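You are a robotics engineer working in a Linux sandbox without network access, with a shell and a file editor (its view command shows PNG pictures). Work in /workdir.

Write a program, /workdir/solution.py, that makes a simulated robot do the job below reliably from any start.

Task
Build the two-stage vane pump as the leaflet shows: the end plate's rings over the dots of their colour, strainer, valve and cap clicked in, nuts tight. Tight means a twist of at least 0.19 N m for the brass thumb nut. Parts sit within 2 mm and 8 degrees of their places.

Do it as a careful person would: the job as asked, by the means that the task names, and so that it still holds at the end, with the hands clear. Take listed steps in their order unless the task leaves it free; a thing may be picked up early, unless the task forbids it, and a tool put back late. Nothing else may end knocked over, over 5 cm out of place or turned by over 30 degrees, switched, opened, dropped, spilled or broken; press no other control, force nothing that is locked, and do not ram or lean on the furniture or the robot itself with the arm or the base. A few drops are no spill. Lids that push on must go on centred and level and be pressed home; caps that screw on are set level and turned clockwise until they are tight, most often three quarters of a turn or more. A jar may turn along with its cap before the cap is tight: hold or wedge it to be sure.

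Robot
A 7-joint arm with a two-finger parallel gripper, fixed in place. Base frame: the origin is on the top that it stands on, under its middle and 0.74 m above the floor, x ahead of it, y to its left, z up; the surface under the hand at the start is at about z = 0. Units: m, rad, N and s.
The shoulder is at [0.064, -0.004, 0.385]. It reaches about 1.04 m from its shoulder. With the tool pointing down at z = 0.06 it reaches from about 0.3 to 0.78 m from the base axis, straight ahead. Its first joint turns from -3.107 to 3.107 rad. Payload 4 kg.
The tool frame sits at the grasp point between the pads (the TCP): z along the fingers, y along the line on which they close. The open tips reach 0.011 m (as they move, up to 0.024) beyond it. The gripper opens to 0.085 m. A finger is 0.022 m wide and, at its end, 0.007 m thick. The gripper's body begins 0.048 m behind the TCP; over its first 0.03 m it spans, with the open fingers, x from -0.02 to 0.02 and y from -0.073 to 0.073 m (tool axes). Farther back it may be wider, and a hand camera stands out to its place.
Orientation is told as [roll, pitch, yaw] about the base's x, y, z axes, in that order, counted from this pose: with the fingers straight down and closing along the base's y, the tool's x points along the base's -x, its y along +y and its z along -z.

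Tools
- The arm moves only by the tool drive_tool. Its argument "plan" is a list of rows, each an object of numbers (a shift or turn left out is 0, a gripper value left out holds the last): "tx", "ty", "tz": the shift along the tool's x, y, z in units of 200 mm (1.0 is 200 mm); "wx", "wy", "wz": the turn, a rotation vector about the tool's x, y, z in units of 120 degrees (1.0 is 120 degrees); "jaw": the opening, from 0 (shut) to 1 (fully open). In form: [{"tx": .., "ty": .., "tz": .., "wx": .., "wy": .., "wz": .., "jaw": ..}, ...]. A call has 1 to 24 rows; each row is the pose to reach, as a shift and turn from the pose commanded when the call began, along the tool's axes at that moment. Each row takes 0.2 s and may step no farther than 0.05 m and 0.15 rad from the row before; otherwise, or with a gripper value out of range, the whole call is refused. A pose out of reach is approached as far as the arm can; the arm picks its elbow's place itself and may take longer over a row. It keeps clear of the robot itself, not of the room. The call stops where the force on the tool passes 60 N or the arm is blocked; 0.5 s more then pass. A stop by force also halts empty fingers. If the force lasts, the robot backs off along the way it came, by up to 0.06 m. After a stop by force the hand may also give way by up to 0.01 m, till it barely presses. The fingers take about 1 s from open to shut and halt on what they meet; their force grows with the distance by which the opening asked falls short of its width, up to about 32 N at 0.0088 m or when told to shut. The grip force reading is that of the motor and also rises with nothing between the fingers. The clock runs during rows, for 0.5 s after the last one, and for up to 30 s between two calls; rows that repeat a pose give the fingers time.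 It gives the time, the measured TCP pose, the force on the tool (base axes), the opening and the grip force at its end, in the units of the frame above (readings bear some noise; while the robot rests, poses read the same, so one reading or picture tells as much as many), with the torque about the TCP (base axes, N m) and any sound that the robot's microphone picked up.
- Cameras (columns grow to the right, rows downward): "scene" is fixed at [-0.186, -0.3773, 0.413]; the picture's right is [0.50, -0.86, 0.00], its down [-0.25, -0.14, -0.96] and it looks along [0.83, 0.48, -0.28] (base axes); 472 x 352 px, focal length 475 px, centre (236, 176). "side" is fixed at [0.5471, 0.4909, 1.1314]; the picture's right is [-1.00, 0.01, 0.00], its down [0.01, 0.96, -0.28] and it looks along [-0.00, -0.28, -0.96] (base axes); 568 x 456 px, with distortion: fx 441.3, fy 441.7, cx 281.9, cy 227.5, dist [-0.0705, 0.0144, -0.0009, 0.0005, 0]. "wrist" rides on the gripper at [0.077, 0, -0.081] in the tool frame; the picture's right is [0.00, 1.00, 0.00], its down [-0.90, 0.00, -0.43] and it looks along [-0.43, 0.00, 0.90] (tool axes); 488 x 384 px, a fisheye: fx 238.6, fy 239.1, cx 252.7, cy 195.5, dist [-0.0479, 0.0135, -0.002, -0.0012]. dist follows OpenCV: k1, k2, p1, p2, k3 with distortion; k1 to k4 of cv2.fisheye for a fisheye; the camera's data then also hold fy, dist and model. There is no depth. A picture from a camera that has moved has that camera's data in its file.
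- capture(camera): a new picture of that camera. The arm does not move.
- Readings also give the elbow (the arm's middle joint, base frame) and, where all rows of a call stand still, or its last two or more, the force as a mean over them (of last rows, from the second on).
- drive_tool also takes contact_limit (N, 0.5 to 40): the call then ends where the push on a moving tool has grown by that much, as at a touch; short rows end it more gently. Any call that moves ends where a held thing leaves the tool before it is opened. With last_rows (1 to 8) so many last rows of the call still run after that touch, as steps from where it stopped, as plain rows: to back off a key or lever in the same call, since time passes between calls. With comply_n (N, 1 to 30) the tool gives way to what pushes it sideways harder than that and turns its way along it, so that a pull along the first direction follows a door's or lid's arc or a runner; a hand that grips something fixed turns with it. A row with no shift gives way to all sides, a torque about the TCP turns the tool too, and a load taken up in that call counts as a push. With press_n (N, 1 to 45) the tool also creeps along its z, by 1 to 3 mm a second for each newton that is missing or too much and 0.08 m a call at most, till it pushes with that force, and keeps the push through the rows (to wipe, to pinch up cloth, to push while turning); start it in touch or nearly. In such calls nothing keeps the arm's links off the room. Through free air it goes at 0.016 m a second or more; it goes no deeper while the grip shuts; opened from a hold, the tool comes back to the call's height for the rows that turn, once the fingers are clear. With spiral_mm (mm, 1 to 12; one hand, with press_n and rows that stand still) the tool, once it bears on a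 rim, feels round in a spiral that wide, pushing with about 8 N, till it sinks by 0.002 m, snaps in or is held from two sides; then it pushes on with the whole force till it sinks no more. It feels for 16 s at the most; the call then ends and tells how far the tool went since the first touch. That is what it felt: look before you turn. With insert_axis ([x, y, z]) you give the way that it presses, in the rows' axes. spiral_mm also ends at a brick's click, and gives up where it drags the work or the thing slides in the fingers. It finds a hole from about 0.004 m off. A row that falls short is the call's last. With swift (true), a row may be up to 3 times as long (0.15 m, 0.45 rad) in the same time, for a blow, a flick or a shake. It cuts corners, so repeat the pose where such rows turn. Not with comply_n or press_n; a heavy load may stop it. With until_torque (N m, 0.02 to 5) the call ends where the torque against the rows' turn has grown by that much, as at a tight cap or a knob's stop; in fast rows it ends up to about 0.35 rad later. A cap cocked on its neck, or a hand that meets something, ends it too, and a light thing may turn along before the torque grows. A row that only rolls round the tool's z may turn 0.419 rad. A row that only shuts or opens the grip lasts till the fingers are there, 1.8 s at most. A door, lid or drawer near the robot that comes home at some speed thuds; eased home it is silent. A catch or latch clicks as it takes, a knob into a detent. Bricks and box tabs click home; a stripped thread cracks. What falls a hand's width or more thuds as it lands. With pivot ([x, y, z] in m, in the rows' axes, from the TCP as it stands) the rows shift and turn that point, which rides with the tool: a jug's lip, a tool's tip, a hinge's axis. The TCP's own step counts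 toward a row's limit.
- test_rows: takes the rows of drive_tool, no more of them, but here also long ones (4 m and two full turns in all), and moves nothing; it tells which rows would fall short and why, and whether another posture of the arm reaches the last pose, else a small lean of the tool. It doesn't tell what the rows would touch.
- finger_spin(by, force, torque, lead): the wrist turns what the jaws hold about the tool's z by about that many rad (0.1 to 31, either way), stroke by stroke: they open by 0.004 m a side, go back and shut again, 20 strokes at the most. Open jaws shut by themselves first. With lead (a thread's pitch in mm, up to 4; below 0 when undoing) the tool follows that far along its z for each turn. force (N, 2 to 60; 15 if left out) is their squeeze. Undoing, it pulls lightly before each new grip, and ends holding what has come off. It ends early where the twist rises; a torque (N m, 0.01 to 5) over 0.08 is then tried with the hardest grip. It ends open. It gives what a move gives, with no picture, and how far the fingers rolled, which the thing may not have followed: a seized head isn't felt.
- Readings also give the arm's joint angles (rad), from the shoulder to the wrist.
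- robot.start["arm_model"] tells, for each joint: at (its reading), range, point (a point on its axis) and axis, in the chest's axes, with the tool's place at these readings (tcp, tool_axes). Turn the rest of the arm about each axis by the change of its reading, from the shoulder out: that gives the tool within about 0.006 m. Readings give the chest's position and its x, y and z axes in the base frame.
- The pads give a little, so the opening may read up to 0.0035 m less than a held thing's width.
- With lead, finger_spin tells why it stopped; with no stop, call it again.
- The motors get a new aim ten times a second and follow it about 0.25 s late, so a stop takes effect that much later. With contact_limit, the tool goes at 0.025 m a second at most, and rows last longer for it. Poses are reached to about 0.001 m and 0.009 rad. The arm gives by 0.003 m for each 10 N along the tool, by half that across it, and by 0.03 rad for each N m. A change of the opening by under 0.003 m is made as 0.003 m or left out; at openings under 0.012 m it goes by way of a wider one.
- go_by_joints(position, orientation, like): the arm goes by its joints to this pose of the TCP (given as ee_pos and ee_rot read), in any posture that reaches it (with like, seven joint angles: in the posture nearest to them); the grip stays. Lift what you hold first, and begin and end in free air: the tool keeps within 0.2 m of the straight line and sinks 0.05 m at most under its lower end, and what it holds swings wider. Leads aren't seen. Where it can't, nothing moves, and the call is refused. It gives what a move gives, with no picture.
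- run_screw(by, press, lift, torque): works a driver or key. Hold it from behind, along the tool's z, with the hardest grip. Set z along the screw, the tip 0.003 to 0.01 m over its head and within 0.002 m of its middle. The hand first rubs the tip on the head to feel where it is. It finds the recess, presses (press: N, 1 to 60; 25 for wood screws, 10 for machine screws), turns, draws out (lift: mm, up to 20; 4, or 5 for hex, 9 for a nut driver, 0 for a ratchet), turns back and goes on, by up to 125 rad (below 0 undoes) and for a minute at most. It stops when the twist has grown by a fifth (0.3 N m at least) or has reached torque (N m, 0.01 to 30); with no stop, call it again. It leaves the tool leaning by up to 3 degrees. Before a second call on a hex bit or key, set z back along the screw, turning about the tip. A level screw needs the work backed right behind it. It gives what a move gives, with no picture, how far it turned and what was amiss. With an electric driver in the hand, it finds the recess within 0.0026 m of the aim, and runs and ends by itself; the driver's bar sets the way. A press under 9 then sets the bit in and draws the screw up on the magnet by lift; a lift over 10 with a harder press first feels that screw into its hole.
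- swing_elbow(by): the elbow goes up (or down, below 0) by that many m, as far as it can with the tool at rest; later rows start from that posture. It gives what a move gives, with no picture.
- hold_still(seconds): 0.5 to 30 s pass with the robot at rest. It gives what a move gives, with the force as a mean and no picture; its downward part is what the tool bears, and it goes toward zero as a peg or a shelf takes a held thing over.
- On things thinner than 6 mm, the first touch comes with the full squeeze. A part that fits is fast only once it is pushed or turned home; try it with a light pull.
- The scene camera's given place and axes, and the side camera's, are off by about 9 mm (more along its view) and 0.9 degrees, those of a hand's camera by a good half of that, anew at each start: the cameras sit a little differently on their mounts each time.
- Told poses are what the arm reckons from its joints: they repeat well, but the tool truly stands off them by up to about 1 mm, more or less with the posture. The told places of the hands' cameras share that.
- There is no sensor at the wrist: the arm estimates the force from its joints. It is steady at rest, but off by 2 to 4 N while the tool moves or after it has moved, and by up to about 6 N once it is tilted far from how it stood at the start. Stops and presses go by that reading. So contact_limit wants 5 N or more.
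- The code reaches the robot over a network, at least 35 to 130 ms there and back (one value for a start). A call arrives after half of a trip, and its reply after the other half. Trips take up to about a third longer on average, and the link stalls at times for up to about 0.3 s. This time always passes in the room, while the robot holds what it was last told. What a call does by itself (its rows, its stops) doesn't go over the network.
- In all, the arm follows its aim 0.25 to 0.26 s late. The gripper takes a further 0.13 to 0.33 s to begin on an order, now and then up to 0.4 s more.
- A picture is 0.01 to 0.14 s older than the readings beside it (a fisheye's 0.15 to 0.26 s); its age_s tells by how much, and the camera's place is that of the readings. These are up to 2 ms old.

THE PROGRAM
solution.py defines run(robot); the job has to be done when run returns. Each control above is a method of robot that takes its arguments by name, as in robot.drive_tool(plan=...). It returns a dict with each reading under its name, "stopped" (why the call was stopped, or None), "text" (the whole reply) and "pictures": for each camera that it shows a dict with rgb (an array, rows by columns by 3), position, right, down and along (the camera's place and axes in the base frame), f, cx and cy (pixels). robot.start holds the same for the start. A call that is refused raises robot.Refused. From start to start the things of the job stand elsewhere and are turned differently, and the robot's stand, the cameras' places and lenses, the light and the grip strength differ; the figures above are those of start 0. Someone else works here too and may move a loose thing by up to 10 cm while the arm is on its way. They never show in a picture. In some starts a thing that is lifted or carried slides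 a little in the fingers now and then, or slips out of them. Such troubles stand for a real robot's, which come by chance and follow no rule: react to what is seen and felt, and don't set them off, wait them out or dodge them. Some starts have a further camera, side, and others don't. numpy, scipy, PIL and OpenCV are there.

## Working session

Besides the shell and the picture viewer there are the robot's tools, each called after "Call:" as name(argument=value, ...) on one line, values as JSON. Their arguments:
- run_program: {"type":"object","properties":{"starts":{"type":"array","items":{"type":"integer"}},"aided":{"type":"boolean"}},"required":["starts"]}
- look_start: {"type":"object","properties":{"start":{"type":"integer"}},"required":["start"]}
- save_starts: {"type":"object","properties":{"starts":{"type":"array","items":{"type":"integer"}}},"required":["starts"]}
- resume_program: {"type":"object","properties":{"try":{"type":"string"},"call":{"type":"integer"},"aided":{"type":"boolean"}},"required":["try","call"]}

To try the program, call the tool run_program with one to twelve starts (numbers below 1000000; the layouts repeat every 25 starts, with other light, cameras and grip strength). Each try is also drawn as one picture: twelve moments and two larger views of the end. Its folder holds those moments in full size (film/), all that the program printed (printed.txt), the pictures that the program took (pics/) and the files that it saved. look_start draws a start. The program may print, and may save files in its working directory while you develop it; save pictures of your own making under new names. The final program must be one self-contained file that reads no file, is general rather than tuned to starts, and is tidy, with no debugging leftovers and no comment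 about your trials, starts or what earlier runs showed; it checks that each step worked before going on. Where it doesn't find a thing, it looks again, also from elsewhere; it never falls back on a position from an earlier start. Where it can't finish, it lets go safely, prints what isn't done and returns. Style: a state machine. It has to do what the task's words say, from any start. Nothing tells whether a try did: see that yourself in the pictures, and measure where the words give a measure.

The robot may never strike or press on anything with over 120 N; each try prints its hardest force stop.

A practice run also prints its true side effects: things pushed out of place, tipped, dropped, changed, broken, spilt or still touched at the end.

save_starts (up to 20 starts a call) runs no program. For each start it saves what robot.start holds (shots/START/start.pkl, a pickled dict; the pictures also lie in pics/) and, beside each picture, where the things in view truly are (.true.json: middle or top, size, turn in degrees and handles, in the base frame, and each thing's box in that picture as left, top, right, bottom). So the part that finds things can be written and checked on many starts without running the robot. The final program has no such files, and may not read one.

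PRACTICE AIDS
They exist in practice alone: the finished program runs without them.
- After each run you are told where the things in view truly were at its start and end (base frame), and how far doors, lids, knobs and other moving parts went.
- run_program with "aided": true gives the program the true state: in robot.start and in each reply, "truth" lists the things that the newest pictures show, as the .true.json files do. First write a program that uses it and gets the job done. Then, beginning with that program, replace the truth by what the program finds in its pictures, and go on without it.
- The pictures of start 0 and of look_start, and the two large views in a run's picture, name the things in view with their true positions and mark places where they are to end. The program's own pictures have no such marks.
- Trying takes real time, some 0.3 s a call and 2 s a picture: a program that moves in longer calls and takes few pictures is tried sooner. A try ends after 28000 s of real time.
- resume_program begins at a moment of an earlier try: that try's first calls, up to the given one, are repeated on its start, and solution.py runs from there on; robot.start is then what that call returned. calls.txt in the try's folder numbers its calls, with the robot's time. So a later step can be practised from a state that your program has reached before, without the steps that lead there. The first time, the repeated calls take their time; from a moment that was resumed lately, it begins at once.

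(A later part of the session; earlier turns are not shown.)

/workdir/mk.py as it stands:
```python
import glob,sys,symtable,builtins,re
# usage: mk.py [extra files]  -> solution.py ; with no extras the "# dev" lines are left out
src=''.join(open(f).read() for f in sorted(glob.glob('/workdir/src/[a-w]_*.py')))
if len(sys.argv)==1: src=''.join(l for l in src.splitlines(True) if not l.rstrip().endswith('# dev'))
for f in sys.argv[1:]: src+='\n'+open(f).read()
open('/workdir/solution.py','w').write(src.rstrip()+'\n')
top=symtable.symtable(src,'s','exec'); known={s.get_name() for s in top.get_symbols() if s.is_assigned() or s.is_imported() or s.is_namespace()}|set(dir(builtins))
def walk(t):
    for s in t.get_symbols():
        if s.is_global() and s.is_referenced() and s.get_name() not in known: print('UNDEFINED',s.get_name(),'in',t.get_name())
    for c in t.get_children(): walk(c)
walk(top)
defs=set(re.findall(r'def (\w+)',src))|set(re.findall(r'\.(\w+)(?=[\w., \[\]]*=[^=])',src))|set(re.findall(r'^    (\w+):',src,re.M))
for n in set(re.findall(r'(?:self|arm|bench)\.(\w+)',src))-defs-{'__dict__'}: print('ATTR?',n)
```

```bash
cd /workdir; tail -n +12 runs/011_start19/log.txt | grep -v route | cut -c1-260 | head -150
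```

```text
   [22 44s] strainer 0.6306527589500981 0
   [22 44s] valve 0.7106619262075996 1
   [22 44s] ['leaflet', 'tall stator', 'tall rotor', 'tall vane', 'tall vane', 'middle plate', 'short stator', 'short rotor', 'short vane', 'short vane', 'end plate', 'spacer', 'spacer', 'strainer', 'valve', 'cap', 'nut']
choose [22 44s real 16 cpu 2] tall rotor
approach [22 44s real 16 cpu 2] tall rotor
   [22 44s] plan tall rotor hold [ 0.    0.   28.91] up [-0.  0. -1.] True 0.0536
   [26 51s] hover tall rotor sup 0.65 n 254 [0.52 1.33 0.  ] [0.   0.   0.04]
grasp [26 51s real 19 cpu 3] tall rotor
   [29 56s] gripped 0.0361 28.2 [ 0.15  0.43 28.91] [-1.  -1.3  0.3]
bring [31 58s real 21 cpu 3] tall rotor
   [36 65s] hand tall rotor sup 0.67 n 216 [-1.4  -0.03 -1.5 ] [-0.03 -1.5   0.16]
insert [36 65s real 25 cpu 3] tall rotor
   [40 68s] settled [ 0.25  0.22 62.04] [ 0.24 -0.08 -0.05] [-0.3 -0.8 -2.4]
   [41 72s] down [-0.15 -0.51  0.34] [ 0.4 -0.9 -2.5] stopped in row 13: the force on the tool changed by as much as was asked; the commanded pose now lies on the row's line, as far along as the tool got stopped in row 13: the force on the tool changed by as m
check [43 75s real 29 cpu 3] tall rotor
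   [46 77s] seat tall rotor sup 0.72 n 145 [-0.38 -0.35 -0.03] [-0.   -0.    1.86]
choose [46 77s real 30 cpu 3] tall stator
approach [46 77s real 30 cpu 3] tall stator
   [46 77s] plan tall stator hold [ 0.    0.   25.45] up [-0.  0. -1.] True 0.0718
   [51 84s] hover tall stator sup 0.73 n 279 [-0.06  0.37 -0.  ] [0.   0.   0.13]
grasp [51 84s real 32 cpu 3] tall stator
   [54 88s] gripped 0.054 28.2 [-0.04  0.14 25.11] [ 0.3 -0.6 -0.9]
bring [56 90s real 35 cpu 3] tall stator
   [60 95s] hand tall stator sup 0.69 n 214 [ 0.22  0.08 -0.15] [ 0.01 -0.6  -0.03]
insert [60 95s real 39 cpu 3] tall stator
   [61 96s] settled [ 0.23 -0.04 98.65] [ 0.05 -0.33  0.23] [ 0.5  0.  -2.5]
   [62 102s] down [ 0.44 -0.37  1.75] [-0.7 -0.7 -3. ] stopped in row 21: the force on the tool changed by as much as was asked; the commanded pose now lies on the row's line, as far along as the tool got stopped in row 21: the force on the tool changed by as 
   [63 119s] spiral [ 0.52 -0.82 -0.24] [-8.1  0.2  0. ] the tool went since the first touch: [0.001, 0.0002, -0.0016]
check [65 123s real 56 cpu 3] tall stator
   [68 125s] seat tall stator sup 0.82 n 246 [ 0.06 -0.29 -0.02] [ 0.    0.   -0.14]
choose [68 125s real 57 cpu 4] tall vane
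approach [68 125s real 57 cpu 4] tall vane
   [68 125s] plan tall vane hold [-4.    0.   47.41] up [-0.  0. -1.] True 0.022900000000000004
   [72 130s] hover tall vane sup 0.77 n 109 [-0.03 -0.88  0.  ] [0.   0.   1.07]
grasp [72 130s real 59 cpu 4] tall vane
   [79 137s] gripped 0.0053 26.2 [-3.83 -0.2  47.41] [-1.6 -1.6  0.1]
bring [81 139s real 62 cpu 4] tall vane
   [85 143s] hand tall vane sup 0.49 n 24 [-0.29  0.09 -0.25] [ 0.04 -0.18 -0.02]
insert [85 143s real 65 cpu 4] tall vane
   [86 144s] settled [ 0.09 -0.34 21.13] [-0.03 -0.08 -0.21] [-0.7 -0.5 -0.2]
   [87 146s] down [ 0.1   0.2  -1.47] [-0.8 -1.9 -0.6] None 
check [89 148s real 68 cpu 4] tall vane
   [92 151s] seat tall vane sup 0.72 n 21 [-0.37  0.13 -0.16] [-0.   -0.    0.06]
choose [92 151s real 69 cpu 4] tall vane
approach [92 151s real 69 cpu 4] tall vane
   [92 151s] plan tall vane hold [ 4.    0.   47.41] up [-0.  0. -1.] True 0.022900000000000004
   [96 158s] hover tall vane sup 0.81 n 109 [ 0.22 -1.4   0.  ] [ 0.    0.   -2.44]
grasp [96 158s real 71 cpu 4] tall vane
   [99 162s] gripped 0.0053 26.2 [ 4.29  0.1  47.01] [-0.7 -0.8  0.3]
bring [101 164s real 74 cpu 4] tall vane
   [106 170s] hand tall vane sup 0.43 n 53 [-0.55  0.18 -0.23] [ 0.01  0.5  -0.03]
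insert [106 170s real 78 cpu 4] tall vane
   [108 172s] settled [ 0.21 -0.25 21.42] [-0.   -0.21 -0.06] [-0.9 -0.6 -0.3]
   [109 173s] down [ 0.08  0.24 -2.48] [-1.  -0.8 -0.4] None 
check [111 176s real 80 cpu 4] tall vane
   [114 179s] seat tall vane sup 0.59 n 10 [-0.11 -0.74 -0.08] [ 0.    0.   -0.35]
choose [114 179s real 82 cpu 4] middle plate
approach [114 179s real 82 cpu 5] middle plate
   [114 179s] plan middle plate hold [-4.69  0.   22.89] up [ 0.17  0.   -0.98] True 0.0718
   [120 193s] hover middle plate sup 0.76 n 228 [ 0.58 -0.46  0.  ] [0.   0.   0.17]
grasp [120 193s real 87 cpu 5] middle plate
   [123 198s] gripped 0.054 28.2 [-4.9  -0.13 22.8 ] [-0.6 -0.6  1.1]
bring [125 200s real 90 cpu 5] middle plate
   [129 213s] hand middle plate sup 0.79 n 185 [-0.06  0.1  -0.05] [-0.    0.03  0.15]
insert [129 213s real 98 cpu 6] middle plate
   [134 217s] settled [-0.03 -0.26 68.36] [-0.07  0.15  0.39] [-0.4 -1.4 -1.5]
   [135 221s] down [ 0.3  -0.7   1.55] [-1.2 -1.5 -0.3] stopped in row 14: the force on the tool changed by as much as was asked; the commanded pose now lies on the row's line, as far along as the tool got stopped in row 14: the force on the tool changed by as
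   [136 238s] spiral [ 1.13 -0.7   0.21] [-1.5 -2.5  4.3] the tool went since the first touch: [0.0014, 0.0013, -0.0012]
check [138 242s real 125 cpu 6] middle plate
   [141 244s] seat middle plate sup 0.69 n 164 [-0.38 -0.13 -0.71] [ 0.    0.   -0.88]
choose [141 244s real 126 cpu 6] short rotor
approach [141 244s real 127 cpu 6] short rotor
   [141 244s] plan short rotor hold [ 0.    0.   27.91] up [-0.  0. -1.] True 0.0536
   [146 252s] hover short rotor sup 0.69 n 240 [-1.22 -0.77  0.  ] [ 0.    0.   -0.46]
grasp [146 252s real 129 cpu 6] short rotor
   [151 258s] gripped 0.0361 28.2 [ 0.31  0.06 27.81] [-0.4  0.2  0.2]
bring [153 260s real 132 cpu 6] short rotor
   [158 268s] hand short rotor sup 0.68 n 203 [ 0.97  0.05 -1.16] [0.01 2.2  0.  ]
insert [158 268s real 136 cpu 7] short rotor
   [159 269s] settled [-0.17  0.14 24.38] [ 0.06 -0.06  0.03] [-0.9 -0.6 -0.2]
   [160 271s] down [-0.15  0.56  0.67] [ 0.  -2.8  4. ] None 
check [162 274s real 139 cpu 7] short rotor
   [165 276s] seat short rotor sup 0.68 n 148 [ 0.68 -0.01 -0.61] [-0.   -0.    0.47]
choose [165 276s real 141 cpu 7] short stator
approach [165 276s real 141 cpu 7] short stator
   [165 276s] plan short stator hold [ 0.    0.   24.95] up [-0.  0. -1.] True 0.0718
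   [170 285s] hover short stator sup 0.68 n 273 [ 0.3   0.23 -0.  ] [0.   0.   0.17]
grasp [170 285s real 144 cpu 7] short stator
   [173 290s] gripped 0.054 28.5 [-0.32  0.38 24.81] [-1.4  0.3  0. ]
bring [175 292s real 147 cpu 7] short stator
   [180 301s] hand short stator sup 0.67 n 249 [-0.59  0.04 -0.8 ] [-0.02 -0.04 -0.1 ]
insert [180 301s real 153 cpu 8] short stator
   [184 304s] settled [ 0.15  0.1  60.2 ] [ 0.02 -0.06  0.1 ] [-1.2 -0.5 -2.2]
   [185 308s] down [-0.32  0.31  0.9 ] [-2.1 -2.7  1.9] None 
check [187 311s real 158 cpu 8] short stator
   [190 313s] seat short stator sup 0.82 n 242 [-0.05 -0.61  0.43] [ 0.   0.  -0.1]
choose [190 313s real 160 cpu 8] short vane
approach [190 313s real 160 cpu 8] short vane
   [190 313s] plan short vane hold [-2.    0.   36.91] up [-0.  0. -1.] True 0.022900000000000004
   [195 322s] hover short vane sup 0.95 n 79 [-0.48 -1.01  0.  ] [0.   0.   0.37]
grasp [195 322s real 163 cpu 8] short vane
   [199 328s] gripped 0.0053 26.5 [-0.86 -0.66 36.61] [-1.4 -0.1 -0.8]
bring [201 330s real 165 cpu 8] short vane
   [205 337s] hand short vane sup 0.37 n 12 [ 0.6   0.   -0.74] [ 0.  -0.4  0. ]
insert [205 337s real 169 cpu 8] short vane
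   [206 338s] settled [-0.06  0.07 10.55] [ 0.04 -0.18 -0.2 ] [-0.7 -0.5 -1.9]
   [207 339s] down [-0.27  0.29  8.25] [-0.8 -0.4 -1.1] stopped in row 3: the force on the tool changed by as much as was asked; the commanded pose now lies on the row's line, as far along as the tool got stopped in row 3: the force on the tool changed by as m
   [208 343s] spiral [ 0.74 -1.05 -4.65] [-1.2 -0.5 -0.9] the tool went since the first touch: [0.0008, -0.0009, -0.0124] | stopped in row 5: it sank and bears again, or is held from two sides; the commanded pose is now the measured one
check [210 346s real 187 cpu 8] short vane
   [213 348s] seat short vane sup 0.62 n 26 [ 0.16 -0.39 -0.04] [-0.   -0.    0.65]
choose [213 348s real 188 cpu 8] short vane
approach [213 348s real 188 cpu 8] short vane
   [213 348s] plan short vane hold [ 2.    0.   36.91] up [-0.  0. -1.] True 0.022900000000000004
   [218 355s] hover short vane sup 0.91 n 79 [ 0.47 -0.97  0.  ] [ 0.    0.   -0.02]
grasp [218 355s real 191 cpu 8] short vane
   [221 359s] gripped 0.0053 26.4 [ 1.84  0.32 36.91] [-1.1  0.4 -0.4]
bring [223 361s real 193 cpu 8] short vane
   [228 368s] hand short vane sup 0.31 n 21 [-0.55  0.01 -0.73] [0.   0.06 0.  ]
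insert [228 368s real 197 cpu 9] short vane
   [229 369s] settled [ 0.23  0.03 11.16] [ 0.04 -0.19 -0.2 ] [-0.7  0.6  0.7]
   [230 370s] down [ 0.24 -0.24 -1.84] [-0.6 -0.3  0.5] None 
check [232 373s real 200 cpu 9] short vane
   [235 376s] seat short vane sup 0.62 n 32 [0.22 0.2  0.08] [-0.   -0.    0.07]
choose [235 376s real 201 cpu 9] end plate
approach [235 376s real 201 cpu 9] end plate
   [235 376s] plan end plate hold [ 0.    0.   24.95] up [-0.  0. -1.] True 0.0718
   [239 380s] hover end plate sup 0.72 n 319 [ 0.28 -1.43  0.  ] [0.   0.   0.36]
grasp [239 380s real 203 cpu 9] end plate
   [242 385s] gripped 0.054 28.2 [-0.3   0.05 24.91] [-0.3 -1.4  0.1]
bring [244 387s real 206 cpu 9] end plate
   [248 392s] hand end plate sup 0.79 n 292 [-0.77 -0.08 -0.22] [0.02 0.6  0.06]
insert [248 392s real 210 cpu 9] end plate
   [250 394s] settled [-0.21  0.23 42.78] [ 0.12  0.01 -0.14] [-0.9 -1.3 -0.3]
   [251 397s] down [-0.63  0.1   1.38] [-0.4 -1.2  1. ] stopped in row 9: the force on the tool changed by as much as was asked; the commanded pose now lies on the row's line, as far along as the tool got stopped in row 9: the force on the tool changed by as m
check [253 400s real 216 cpu 9] end plate
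   [256 402s] seat end plate sup 0.71 n 303 [0.6  0.03 0.2 ] [ 0.    0.   -0.22]
choose [256 402s real 217 cpu 9] cap
approach [256 402s real 218 cpu 9] cap
   [256 402s] plan cap hold [ 4.    0.   36.48] up [-0.  0. -1.] True 0.044800000000000006
   [260 407s] hover cap sup 0.64 n 185 [-0.22 -0.01  0.  ] [0. 0. 0.]
grasp [260 407s real 220 cpu 9] cap
   [263 411s] gripped 0.027 28.8 [ 4.01 -0.09 36.4 ] [-1.1 -0.6 -0.3]
bring [265 414s real 222 cpu 9] cap
   [269 419s] hand cap sup 0.60 n 170 [ 0.77 -0.2  -0.95] [-0.13 -0.44 -0.  ]
insert [269 419s real 226 cpu 9] cap
   [274 423s] settled [-0.4  -0.27 11.09] [-0.1   0.37 -0.08] [-0.7 -0.2 -0.3]
   [275 424s] down [ 0.15 -0.45  4.2 ] [ 0.1 -0.1 -1.1] stopped in row 3: the force on the tool changed by as much as was asked; the commanded pose now lies on the row's line, as far along as the tool got heard: snap | stopped in row 3: the force on the tool c
   [276 431s] spiral [ 0.62 -0.37  3.96] [-2.7 -0.7  0.1] the tool went since the first touch: [0.0005, 0.0007, 0.0] | stopped in row 5: it sank and bears again, or is held from two sides; the commanded pose is now the measured one
   [277 432s] down [ 0.67 -0.47  3.96] [-2.4 -0.6 -0.1] stopped in row 2: the force on the tool changed by as much as was asked; the commanded pose now lies on the row's line, as far along as the tool got stopped in row 2: the force on the tool changed by as m
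   [278 439s] spiral [ 0.05 -0.91  3.65] [-1.4 -0.7  0.1] the tool went since the first touch: [-0.0007, -0.001, -0.0001] | stopped in row 5: it sank and bears again, or is held from two sides; the commanded pose is now the measured one
```

View /workdir/runs/011_start19/film.png

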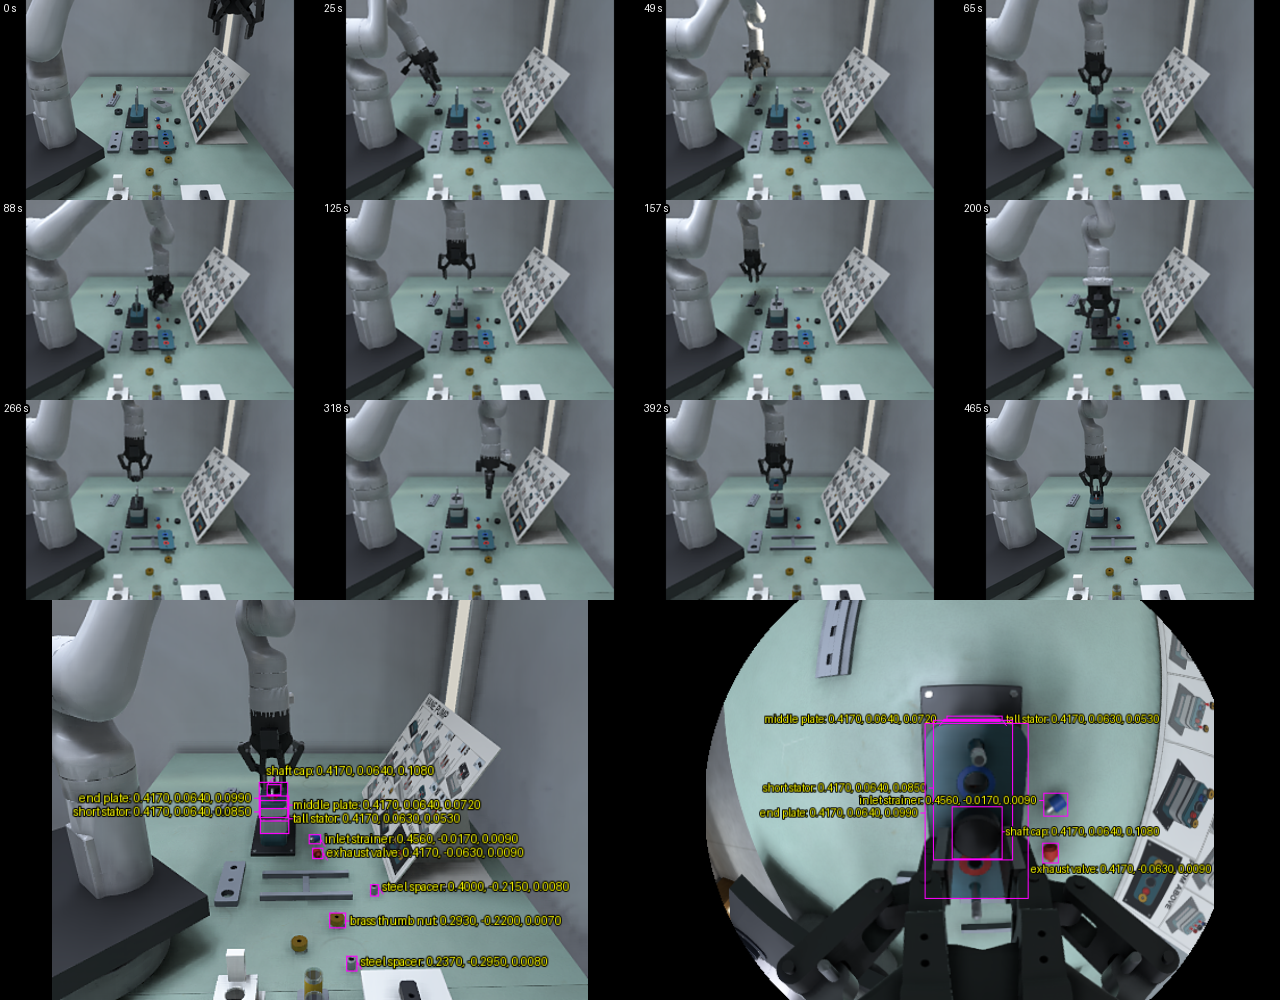

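```bash
cd /workdir && wc -l src/*.py x_*.py mk.py && cat src/a_head.py src/b_shape.py src/c_models.py
```

```text
   85 src/a_head.py
  170 src/b_shape.py
  135 src/c_models.py
  227 src/d_view.py
  153 src/g_arm.py
  284 src/h_plan.py
  265 src/k_job.py
   34 x_aid.py
   36 x_collect.py
   42 x_dev.py
   40 x_exp.py
    4 x_tab.py
   14 mk.py
 1489 total
"""Builds the two-stage vane pump with a 7-joint arm and its wrist camera.

Every thing on the bench is modelled as a few rounded blocks.  The models are fitted to the
edges in the wrist pictures to find where things are, and are used again to keep the hand clear
of them.  A state machine (Assembler) takes the parts through the leaflet's steps one by one.
Lengths are in metres, except in the model tables, which are in millimetres.
"""
import itertools
from dataclasses import dataclass, field
from functools import cached_property, lru_cache

import cv2
import numpy as np
from scipy import ndimage
from scipy.spatial import cKDTree
from scipy.spatial.transform import Rotation

MM = 0.001
DEG = np.pi / 180
UP = np.array([0.0, 0.0, 1.0])


# ---------------------------------------------------------------------------------------------
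# Poses (4 x 4 matrices)
# ---------------------------------------------------------------------------------------------

def shift(x=0.0, y=0.0, z=0.0):
    pose = np.eye(4)
    pose[:3, 3] = x, y, z
    return pose


def turn(x=0.0, y=0.0, z=0.0):
    """The pose that turns by a rotation vector."""
    pose = np.eye(4)
    pose[:3, :3] = cv2.Rodrigues(np.array([x, y, z], float))[0]
    return pose


def nudge(step):
    """The pose for a shift and a rotation vector, six numbers in all."""
    pose = turn(*step[3:6])
    pose[:3, 3] = step[:3]
    return pose


def level_pose(x, y, z, yaw):
    return shift(x, y, z) @ turn(z=yaw)


def inverse(pose):
    back = np.eye(4)
    back[:3, :3] = pose[:3, :3].T
    back[:3, 3] = -pose[:3, :3].T @ pose[:3, 3]
    return back


def carry(pose, points):
    return points @ pose[:3, :3].T + pose[:3, 3]


def place_of(pose):
    return pose[:3, 3]


def moved_to(pose, place):
    return shift(*(place - place_of(pose))) @ pose


def yaw_of(pose):
    return np.arctan2(pose[1, 0], pose[0, 0])


def turn_of(pose):
    return Rotation.from_matrix(pose[:3, :3]).as_rotvec()


def apart(first, second):
    """The distance between the origins of two poses."""
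    return np.linalg.norm(place_of(first) - place_of(second))


def wrap(angle, period=2 * np.pi):
    return (angle + period / 2) % period - period / 2


# ---------------------------------------------------------------------------------------------
# Shapes
# ---------------------------------------------------------------------------------------------

SOLID, BEVEL, HOLE, PAINT = "solid", "bevel", "hole", "paint"


class Block:
    """An upright prism over a rounded rectangle; the arguments are in millimetres."""

    def __init__(self, length, width, low, high, x=0.0, y=0.0, corner=0.0, kind=SOLID):
        self.half = np.array([length, width]) * MM / 2
        self.at = np.array([x, y]) * MM
        self.low, self.high, self.corner, self.kind = low * MM, high * MM, corner * MM, kind

    def plan_distance(self, points):
        over_x = np.abs(points[..., 0] - self.at[0]) - self.half[0] + self.corner
        over_y = np.abs(points[..., 1] - self.at[1]) - self.half[1] + self.corner
        outside = np.hypot(np.maximum(over_x, 0), np.maximum(over_y, 0))
        return outside + np.minimum(np.maximum(over_x, over_y), 0) - self.corner

    def distance(self, points):
        side = self.plan_distance(points)
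        end = np.maximum(self.low - points[..., 2], points[..., 2] - self.high)
        outside = np.hypot(np.maximum(side, 0), np.maximum(end, 0))
        return outside + np.minimum(np.maximum(side, end), 0)

    def corners(self):
        """The centre of each corner's arc with the direction in which that arc begins."""
        signs = ((1, 1), (-1, 1), (-1, -1), (1, -1))
        return [(self.at + (self.half - self.corner) * sign, k * np.pi / 2)
                for k, sign in enumerate(signs)]

    def outline(self, step):
        """Points round the block's plan and the outward normals there."""
        points, normals = [], []
        corners = self.corners()
        for (centre, angle), (following, _) in zip(corners, corners[1:] + corners[:1]):
            for part in spread(self.corner * np.pi / 2, step, least=3):
                normals.append(heading(angle + part * np.pi / 2))
                points.append(centre + self.corner * normals[-1])
            for part in spread(np.linalg.norm(following - centre), step, least=2):
                normals.append(heading(angle + np.pi / 2))
                points.append(centre + part * (following - centre) + self.corner * normals[-1])
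        return np.array(points), np.array(normals)


def disc(diameter, low, high, x=0.0, y=0.0, kind=SOLID):
    return Block(diameter, diameter, low, high, x, y, diameter / 2, kind)


def heading(angle):
    return np.array([np.cos(angle), np.sin(angle)])


def spread(length, step, least):
    """Evenly spaced fractions of a length, about a step apart."""
    count = max(least, round(length / step)) if length > 1e-6 else 0
    return (np.arange(count) + 0.5) / max(count, 1)


def raised(points, height):
    return np.column_stack([points, np.broadcast_to(height, len(points))])


def plan_grid(low, high, step):
    """The points of a level grid between two corners; rows run along x."""
    return np.stack(np.meshgrid(*(np.arange(a + step / 2, b, step) for a, b in zip(low, high))), -1)


class Shape:
    """Solid blocks less holes.  The origin is in the middle of the underside."""

    def __init__(self, *blocks, step=1.5):
        self.blocks, self.step = blocks, step * MM
        self.solids = [b for b in blocks if b.kind in (SOLID, BEVEL)]
        self.holes = [b for b in blocks if b.kind == HOLE]
        self.height = max(b.high for b in self.solids)
        self.half = np.max([np.abs(b.at) + b.half for b in self.solids], axis=0)
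        self.radius = max(np.linalg.norm(np.abs(b.at) + b.half - b.corner) + b.corner
                          for b in self.solids)
        self.middle = UP * self.height / 2
        self.span = np.hypot(self.radius, self.height / 2)
        self.rims, self.rim_tangents = self._find_rims()

    def distance(self, points):
        """How far points (in the shape's frame) are outside it; below zero inside."""
        distance = np.min([b.distance(points) for b in self.solids], axis=0)
        for hole in self.holes:
            distance = np.maximum(distance, -hole.distance(points))
        return distance

    def _is_crease(self, points, first, second):
        inside = sum((self.distance(points + 0.1 * MM * (a * first + b * second)) < 0) * 1
                     for a in (-1, 1) for b in (-1, 1))
        return inside % 2 == 1

    def _find_rims(self):
        """Points on the level edges, with their tangents."""
        levels = {level for b in self.solids for level in (b.low, b.high)}
        rims, tangents = [], []
        for block in self.blocks:
            outline, normals = block.outline(self.step)
            normals = raised(normals, 0.0)
            for level in sorted(levels | {block.low, block.high}):
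                if (block.high if block.kind == BEVEL else block.low) <= level <= block.high:
                    points = raised(outline, level)
                    keep = self._is_crease(points, normals, UP) | (block.kind == PAINT)
                    rims.append(points[keep])
                    tangents.append(np.cross(UP, normals[keep]))
        return np.vstack(rims), np.vstack(tangents)

    def edges(self, eye):
        """Points and tangents of all edges, with the contours that an eye sees on round sides."""
        uprights = [np.empty((0, 3))]
        for block in self.solids + self.holes:
            low, high = max(block.low, 0.0), min(block.high, self.height)
            heights = low + (high - low) * spread(high - low, self.step, least=2)
            for centre, angle in block.corners():
                if block.corner == 0:
                    points = raised(np.tile(centre, (len(heights), 1)), heights)
                    uprights.append(points[self._is_crease(points, *np.eye(3)[:2])])
                    continue
                way = eye[:2] - centre
                if block.kind != SOLID or np.linalg.norm(way) <= block.corner:
                    continue
                for side in (-1, 1):
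                    normal = np.arctan2(way[1], way[0])
                    normal += side * np.arccos(block.corner / np.linalg.norm(way))
                    if abs(wrap(normal - angle - np.pi / 4)) <= np.pi / 4:
                        foot = centre + block.corner * heading(normal)
                        points = raised(np.tile(foot, (len(heights), 1)), heights)
                        uprights.append(points[np.abs(self.distance(points)) < 0.05 * MM])
        uprights = np.vstack(uprights)
        return (np.vstack([self.rims, uprights]),
                np.vstack([self.rim_tangents, np.tile(UP, (len(uprights), 1))]))

    def hides(self, points, eye, margin=-0.02 * MM):
        """Which points the shape hides from an eye, all in its own frame."""
        ways = eye - points
        length = np.linalg.norm(ways, axis=1)
        ways /= length[:, None]
        along = np.sum((self.middle - points) * ways, axis=1)
        miss = np.linalg.norm(points + along[:, None] * ways - self.middle, axis=1)
        chord = np.sqrt(np.maximum((self.span + margin) ** 2 - miss ** 2, 0))
        gone, end = np.maximum(along - chord, 0.4 * MM), np.minimum(along + chord, length)
        hidden = np.zeros(len(points), bool)
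        live = np.flatnonzero(gone < end)
        while len(live):
            clear = self.distance(points[live] + gone[live, None] * ways[live]) - margin
            hidden[live] = clear < 0
            gone[live] += np.maximum(clear, np.clip(gone[live], 0.5 * MM, 2 * MM))
            live = live[(clear >= 0) & (gone[live] < end[live])]
        return hidden

    @cached_property
    def skin(self):
        """Points all over the shape's faces, for clearance checks."""
        step, points = np.clip(self.span / 12, 2 * MM, 15 * MM), []
        for block in self.solids:
            outline, _ = block.outline(step)
            if block.corner == 0:
                outline = np.vstack([outline, [centre for centre, _ in block.corners()]])
            count = 2 + int((block.high - block.low) / step)
            points += [raised(outline, z) for z in np.linspace(block.low, block.high, count)]
            face = plan_grid(block.at - block.half, block.at + block.half, step).reshape(-1, 2)
            points.append(raised(face[block.plan_distance(face) < 0], block.high))
        points = np.vstack(points)
        return points[np.abs(self.distance(points)) < 0.1 * MM]

# ---------------------------------------------------------------------------------------------
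# The things of the job
# ---------------------------------------------------------------------------------------------

STUD_X, PORT_X, SHAFT_Y, VANE_X = 46, 26, -2.6, 14.7


def slab(height, *more):
    """A layer of the pump's stack, with its two stud holes."""
    return Shape(Block(116, 53.8, 0, height, corner=12),
                 *(disc(7.2, -1, height + 1, x, kind=HOLE) for x in (-STUD_X, STUD_X)),
                 *more, step=2.5)


def stator(height):
    return slab(height, disc(42.6, -1, height + 1, kind=HOLE))


def rotor(height):
    return Shape(disc(35.6, 0, height), Block(8.6, 11.6, -1, height + 1, kind=HOLE),
                 *(Block(12, 5.6, -1, height + 1, x, kind=HOLE) for x in (-15.1, 15.1)))


def plug(stem, head, height, bevel):
    return Shape(disc(stem, 0, 8), disc(head, 8, height - bevel),
                 disc(head - 2 * bevel, height - bevel, height, kind=BEVEL), step=1.2)


SHAPES = {
    "base": Shape(Block(170.4, 90.4, 0, 5.6), Block(115.7, 53.3, 5.6, 36.4, corner=12),
                  Block(8, 11, 36.4, 93.3, 0, SHAFT_Y), Block(5, 8, 93.3, 96, 0, SHAFT_Y, 0, BEVEL),
                  *(disc(5.6, 36.4, 130.3, x) for x in (-STUD_X, STUD_X)), step=3),
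    "valve holder": Shape(Block(124, 40, 0, 12, corner=4), disc(21.8, -1, 13, 40, kind=HOLE),
                          disc(9, -1, 13, 0, kind=HOLE), disc(12.6, -1, 13, -40, kind=HOLE),
                          step=2.5),
    "vane holder": Shape(Block(124, 39.6, 0, 8), Block(124, 23.8, 8, 14),
                         *(Block(11.2, 6.2, 8, 15, x, kind=HOLE) for x in (-45, -15, 15, 45)),
                         step=2.5),
    "plate rest": Shape(*(Block(8, 160, 0, 12, x) for x in (-34, 34)), Block(60, 12, 0, 6),
                        step=2.5),
    "leaflet": Shape(Block(420, 3, 5, 303), step=8),
    "robot stand": Shape(Block(212, 348, 60, 100, 15, 42), disc(220, 0, 60), disc(100, 100, 450, 60),
                         disc(80, 100, 700, -55, 165), step=50),
    "tall rotor": rotor(29.4),
    "short rotor": rotor(17.4),
    "tall stator": stator(30),
    "short stator": stator(18),
    "tall vane": Shape(Block(10, 4.9, 0, 29), step=1.2),
    "short vane": Shape(Block(10, 4.9, 0, 17), step=1.2),
    "middle plate": slab(8, disc(21.8, -1, 9, kind=HOLE)),
    "end plate": slab(10, disc(21.8, -1, 11, kind=HOLE), disc(12.7, -1, 11, -PORT_X, kind=HOLE),
                      disc(9.1, -1, 11, PORT_X, kind=HOLE),
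                      *(disc(20.5, 10, 10, x, kind=PAINT) for x in (-PORT_X, PORT_X))),
    "cap": plug(20.6, 26.8, 18, 1.2),
    "valve": plug(7.9, 16.9, 22, 3),
    "strainer": plug(11.4, 16.8, 22, 0.8),
    "spacer": Shape(disc(14, 0, 16), disc(7, -1, 17, kind=HOLE), step=1.2),
    "nut": Shape(disc(14, 0, 3), disc(24.6, 3, 14), disc(6.3, -1, 15, kind=HOLE)),
}

ROUND = {"tall rotor", "short rotor", "cap", "valve", "strainer", "spacer", "nut"}
PLUGS = {"cap", "valve", "strainer"}
ONE_WAY_UP = PLUGS | {"end plate", "nut"}
GRIP_FROM = {"cap": 8 * MM, "valve": 8 * MM, "strainer": 8 * MM, "nut": 3 * MM}


def repeat_angle(kind):
    """The turn about its axis after which a part looks the same; zero for any turn."""
    if kind == "end plate":
        return 2 * np.pi
    return 0.0 if kind in ROUND and "rotor" not in kind else np.pi


@dataclass(eq=False)
class Body:
    """A shape at a pose."""
    kind: str
    pose: np.ndarray
    shape: Shape = None

    def __post_init__(self):
        self.shape = self.shape or SHAPES[self.kind]

    @property
    def middle(self):
        return carry(self.pose, self.shape.middle)

    @property
    def skin(self):
        return carry(self.pose, self.shape.skin)

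    def distance(self, points):
        return self.shape.distance(carry(inverse(self.pose), points))

    def hides(self, points, eye, margin=-0.02 * MM):
        back = inverse(self.pose)
        return self.shape.hides(carry(back, points), carry(back, eye), margin)


# ---------------------------------------------------------------------------------------------
# The hand (in the tool frame)
# ---------------------------------------------------------------------------------------------

FULL_GAP, PAD_HALF_WIDTH = 85 * MM, 11 * MM
HAND_BODY = Shape(disc(76, -310, -96), Block(28, 76, -96, -62), Block(26, 46, -62, -46),
                  Block(22, 38, -114, -78, -41), Block(34, 32, -112, -78, 79),
                  Block(30, 12, -122, -98, 50), Block(46, 92, -158, -135, 55), step=50)
FINGER = Shape(Block(22, 7, -37.5, 0, 0, 3.5), Block(21, 13, -40, -6, 0, 6.5),
               Block(28, 18, -52, -37.5, 0, 9), Block(20, 32, -50, -37, 0, 16), step=50)
INNER_LINK = Shape(Block(39, 12, -5, 63), step=50)
OUTER_LINK = Shape(Block(30, 13, -6, 54), step=50)


def tip_reach(gap):
    """How far the fingertips stand beyond the tool point at an opening."""
    return np.sqrt((57.5 * MM) ** 2 - (gap / 2 - 5.7 * MM) ** 2) - 33 * MM


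@lru_cache(maxsize=None)
def hand_bodies(gap):
    """The hand's pieces at an opening: its body, then three for each finger."""
    def link(shape, start, end):
        return shape, shift(0, *start) @ turn(x=-np.arctan2(end[0] - start[0], end[1] - start[1]))

    tip = tip_reach(gap)
    swing = np.arccos((gap / 2 - 5.7 * MM) / (57.5 * MM)) - np.arctan2(44, 37)
    crank = np.array([30.6, -83.5]) * MM + 31.8 * MM * heading(swing - 0.13)
    pieces = [(FINGER, shift(0, gap / 2, tip)),
              link(INNER_LINK, (13.2 * MM, -77.5 * MM), (gap / 2 + 7.5 * MM, tip - 44.5 * MM)),
              link(OUTER_LINK, crank, (gap / 2 + 25.5 * MM, tip - 45 * MM))]
    return [Body("hand", np.eye(4), HAND_BODY)] + [
        Body("hand", side @ pose, shape)
        for side in (np.eye(4), turn(z=np.pi)) for shape, pose in pieces]
```

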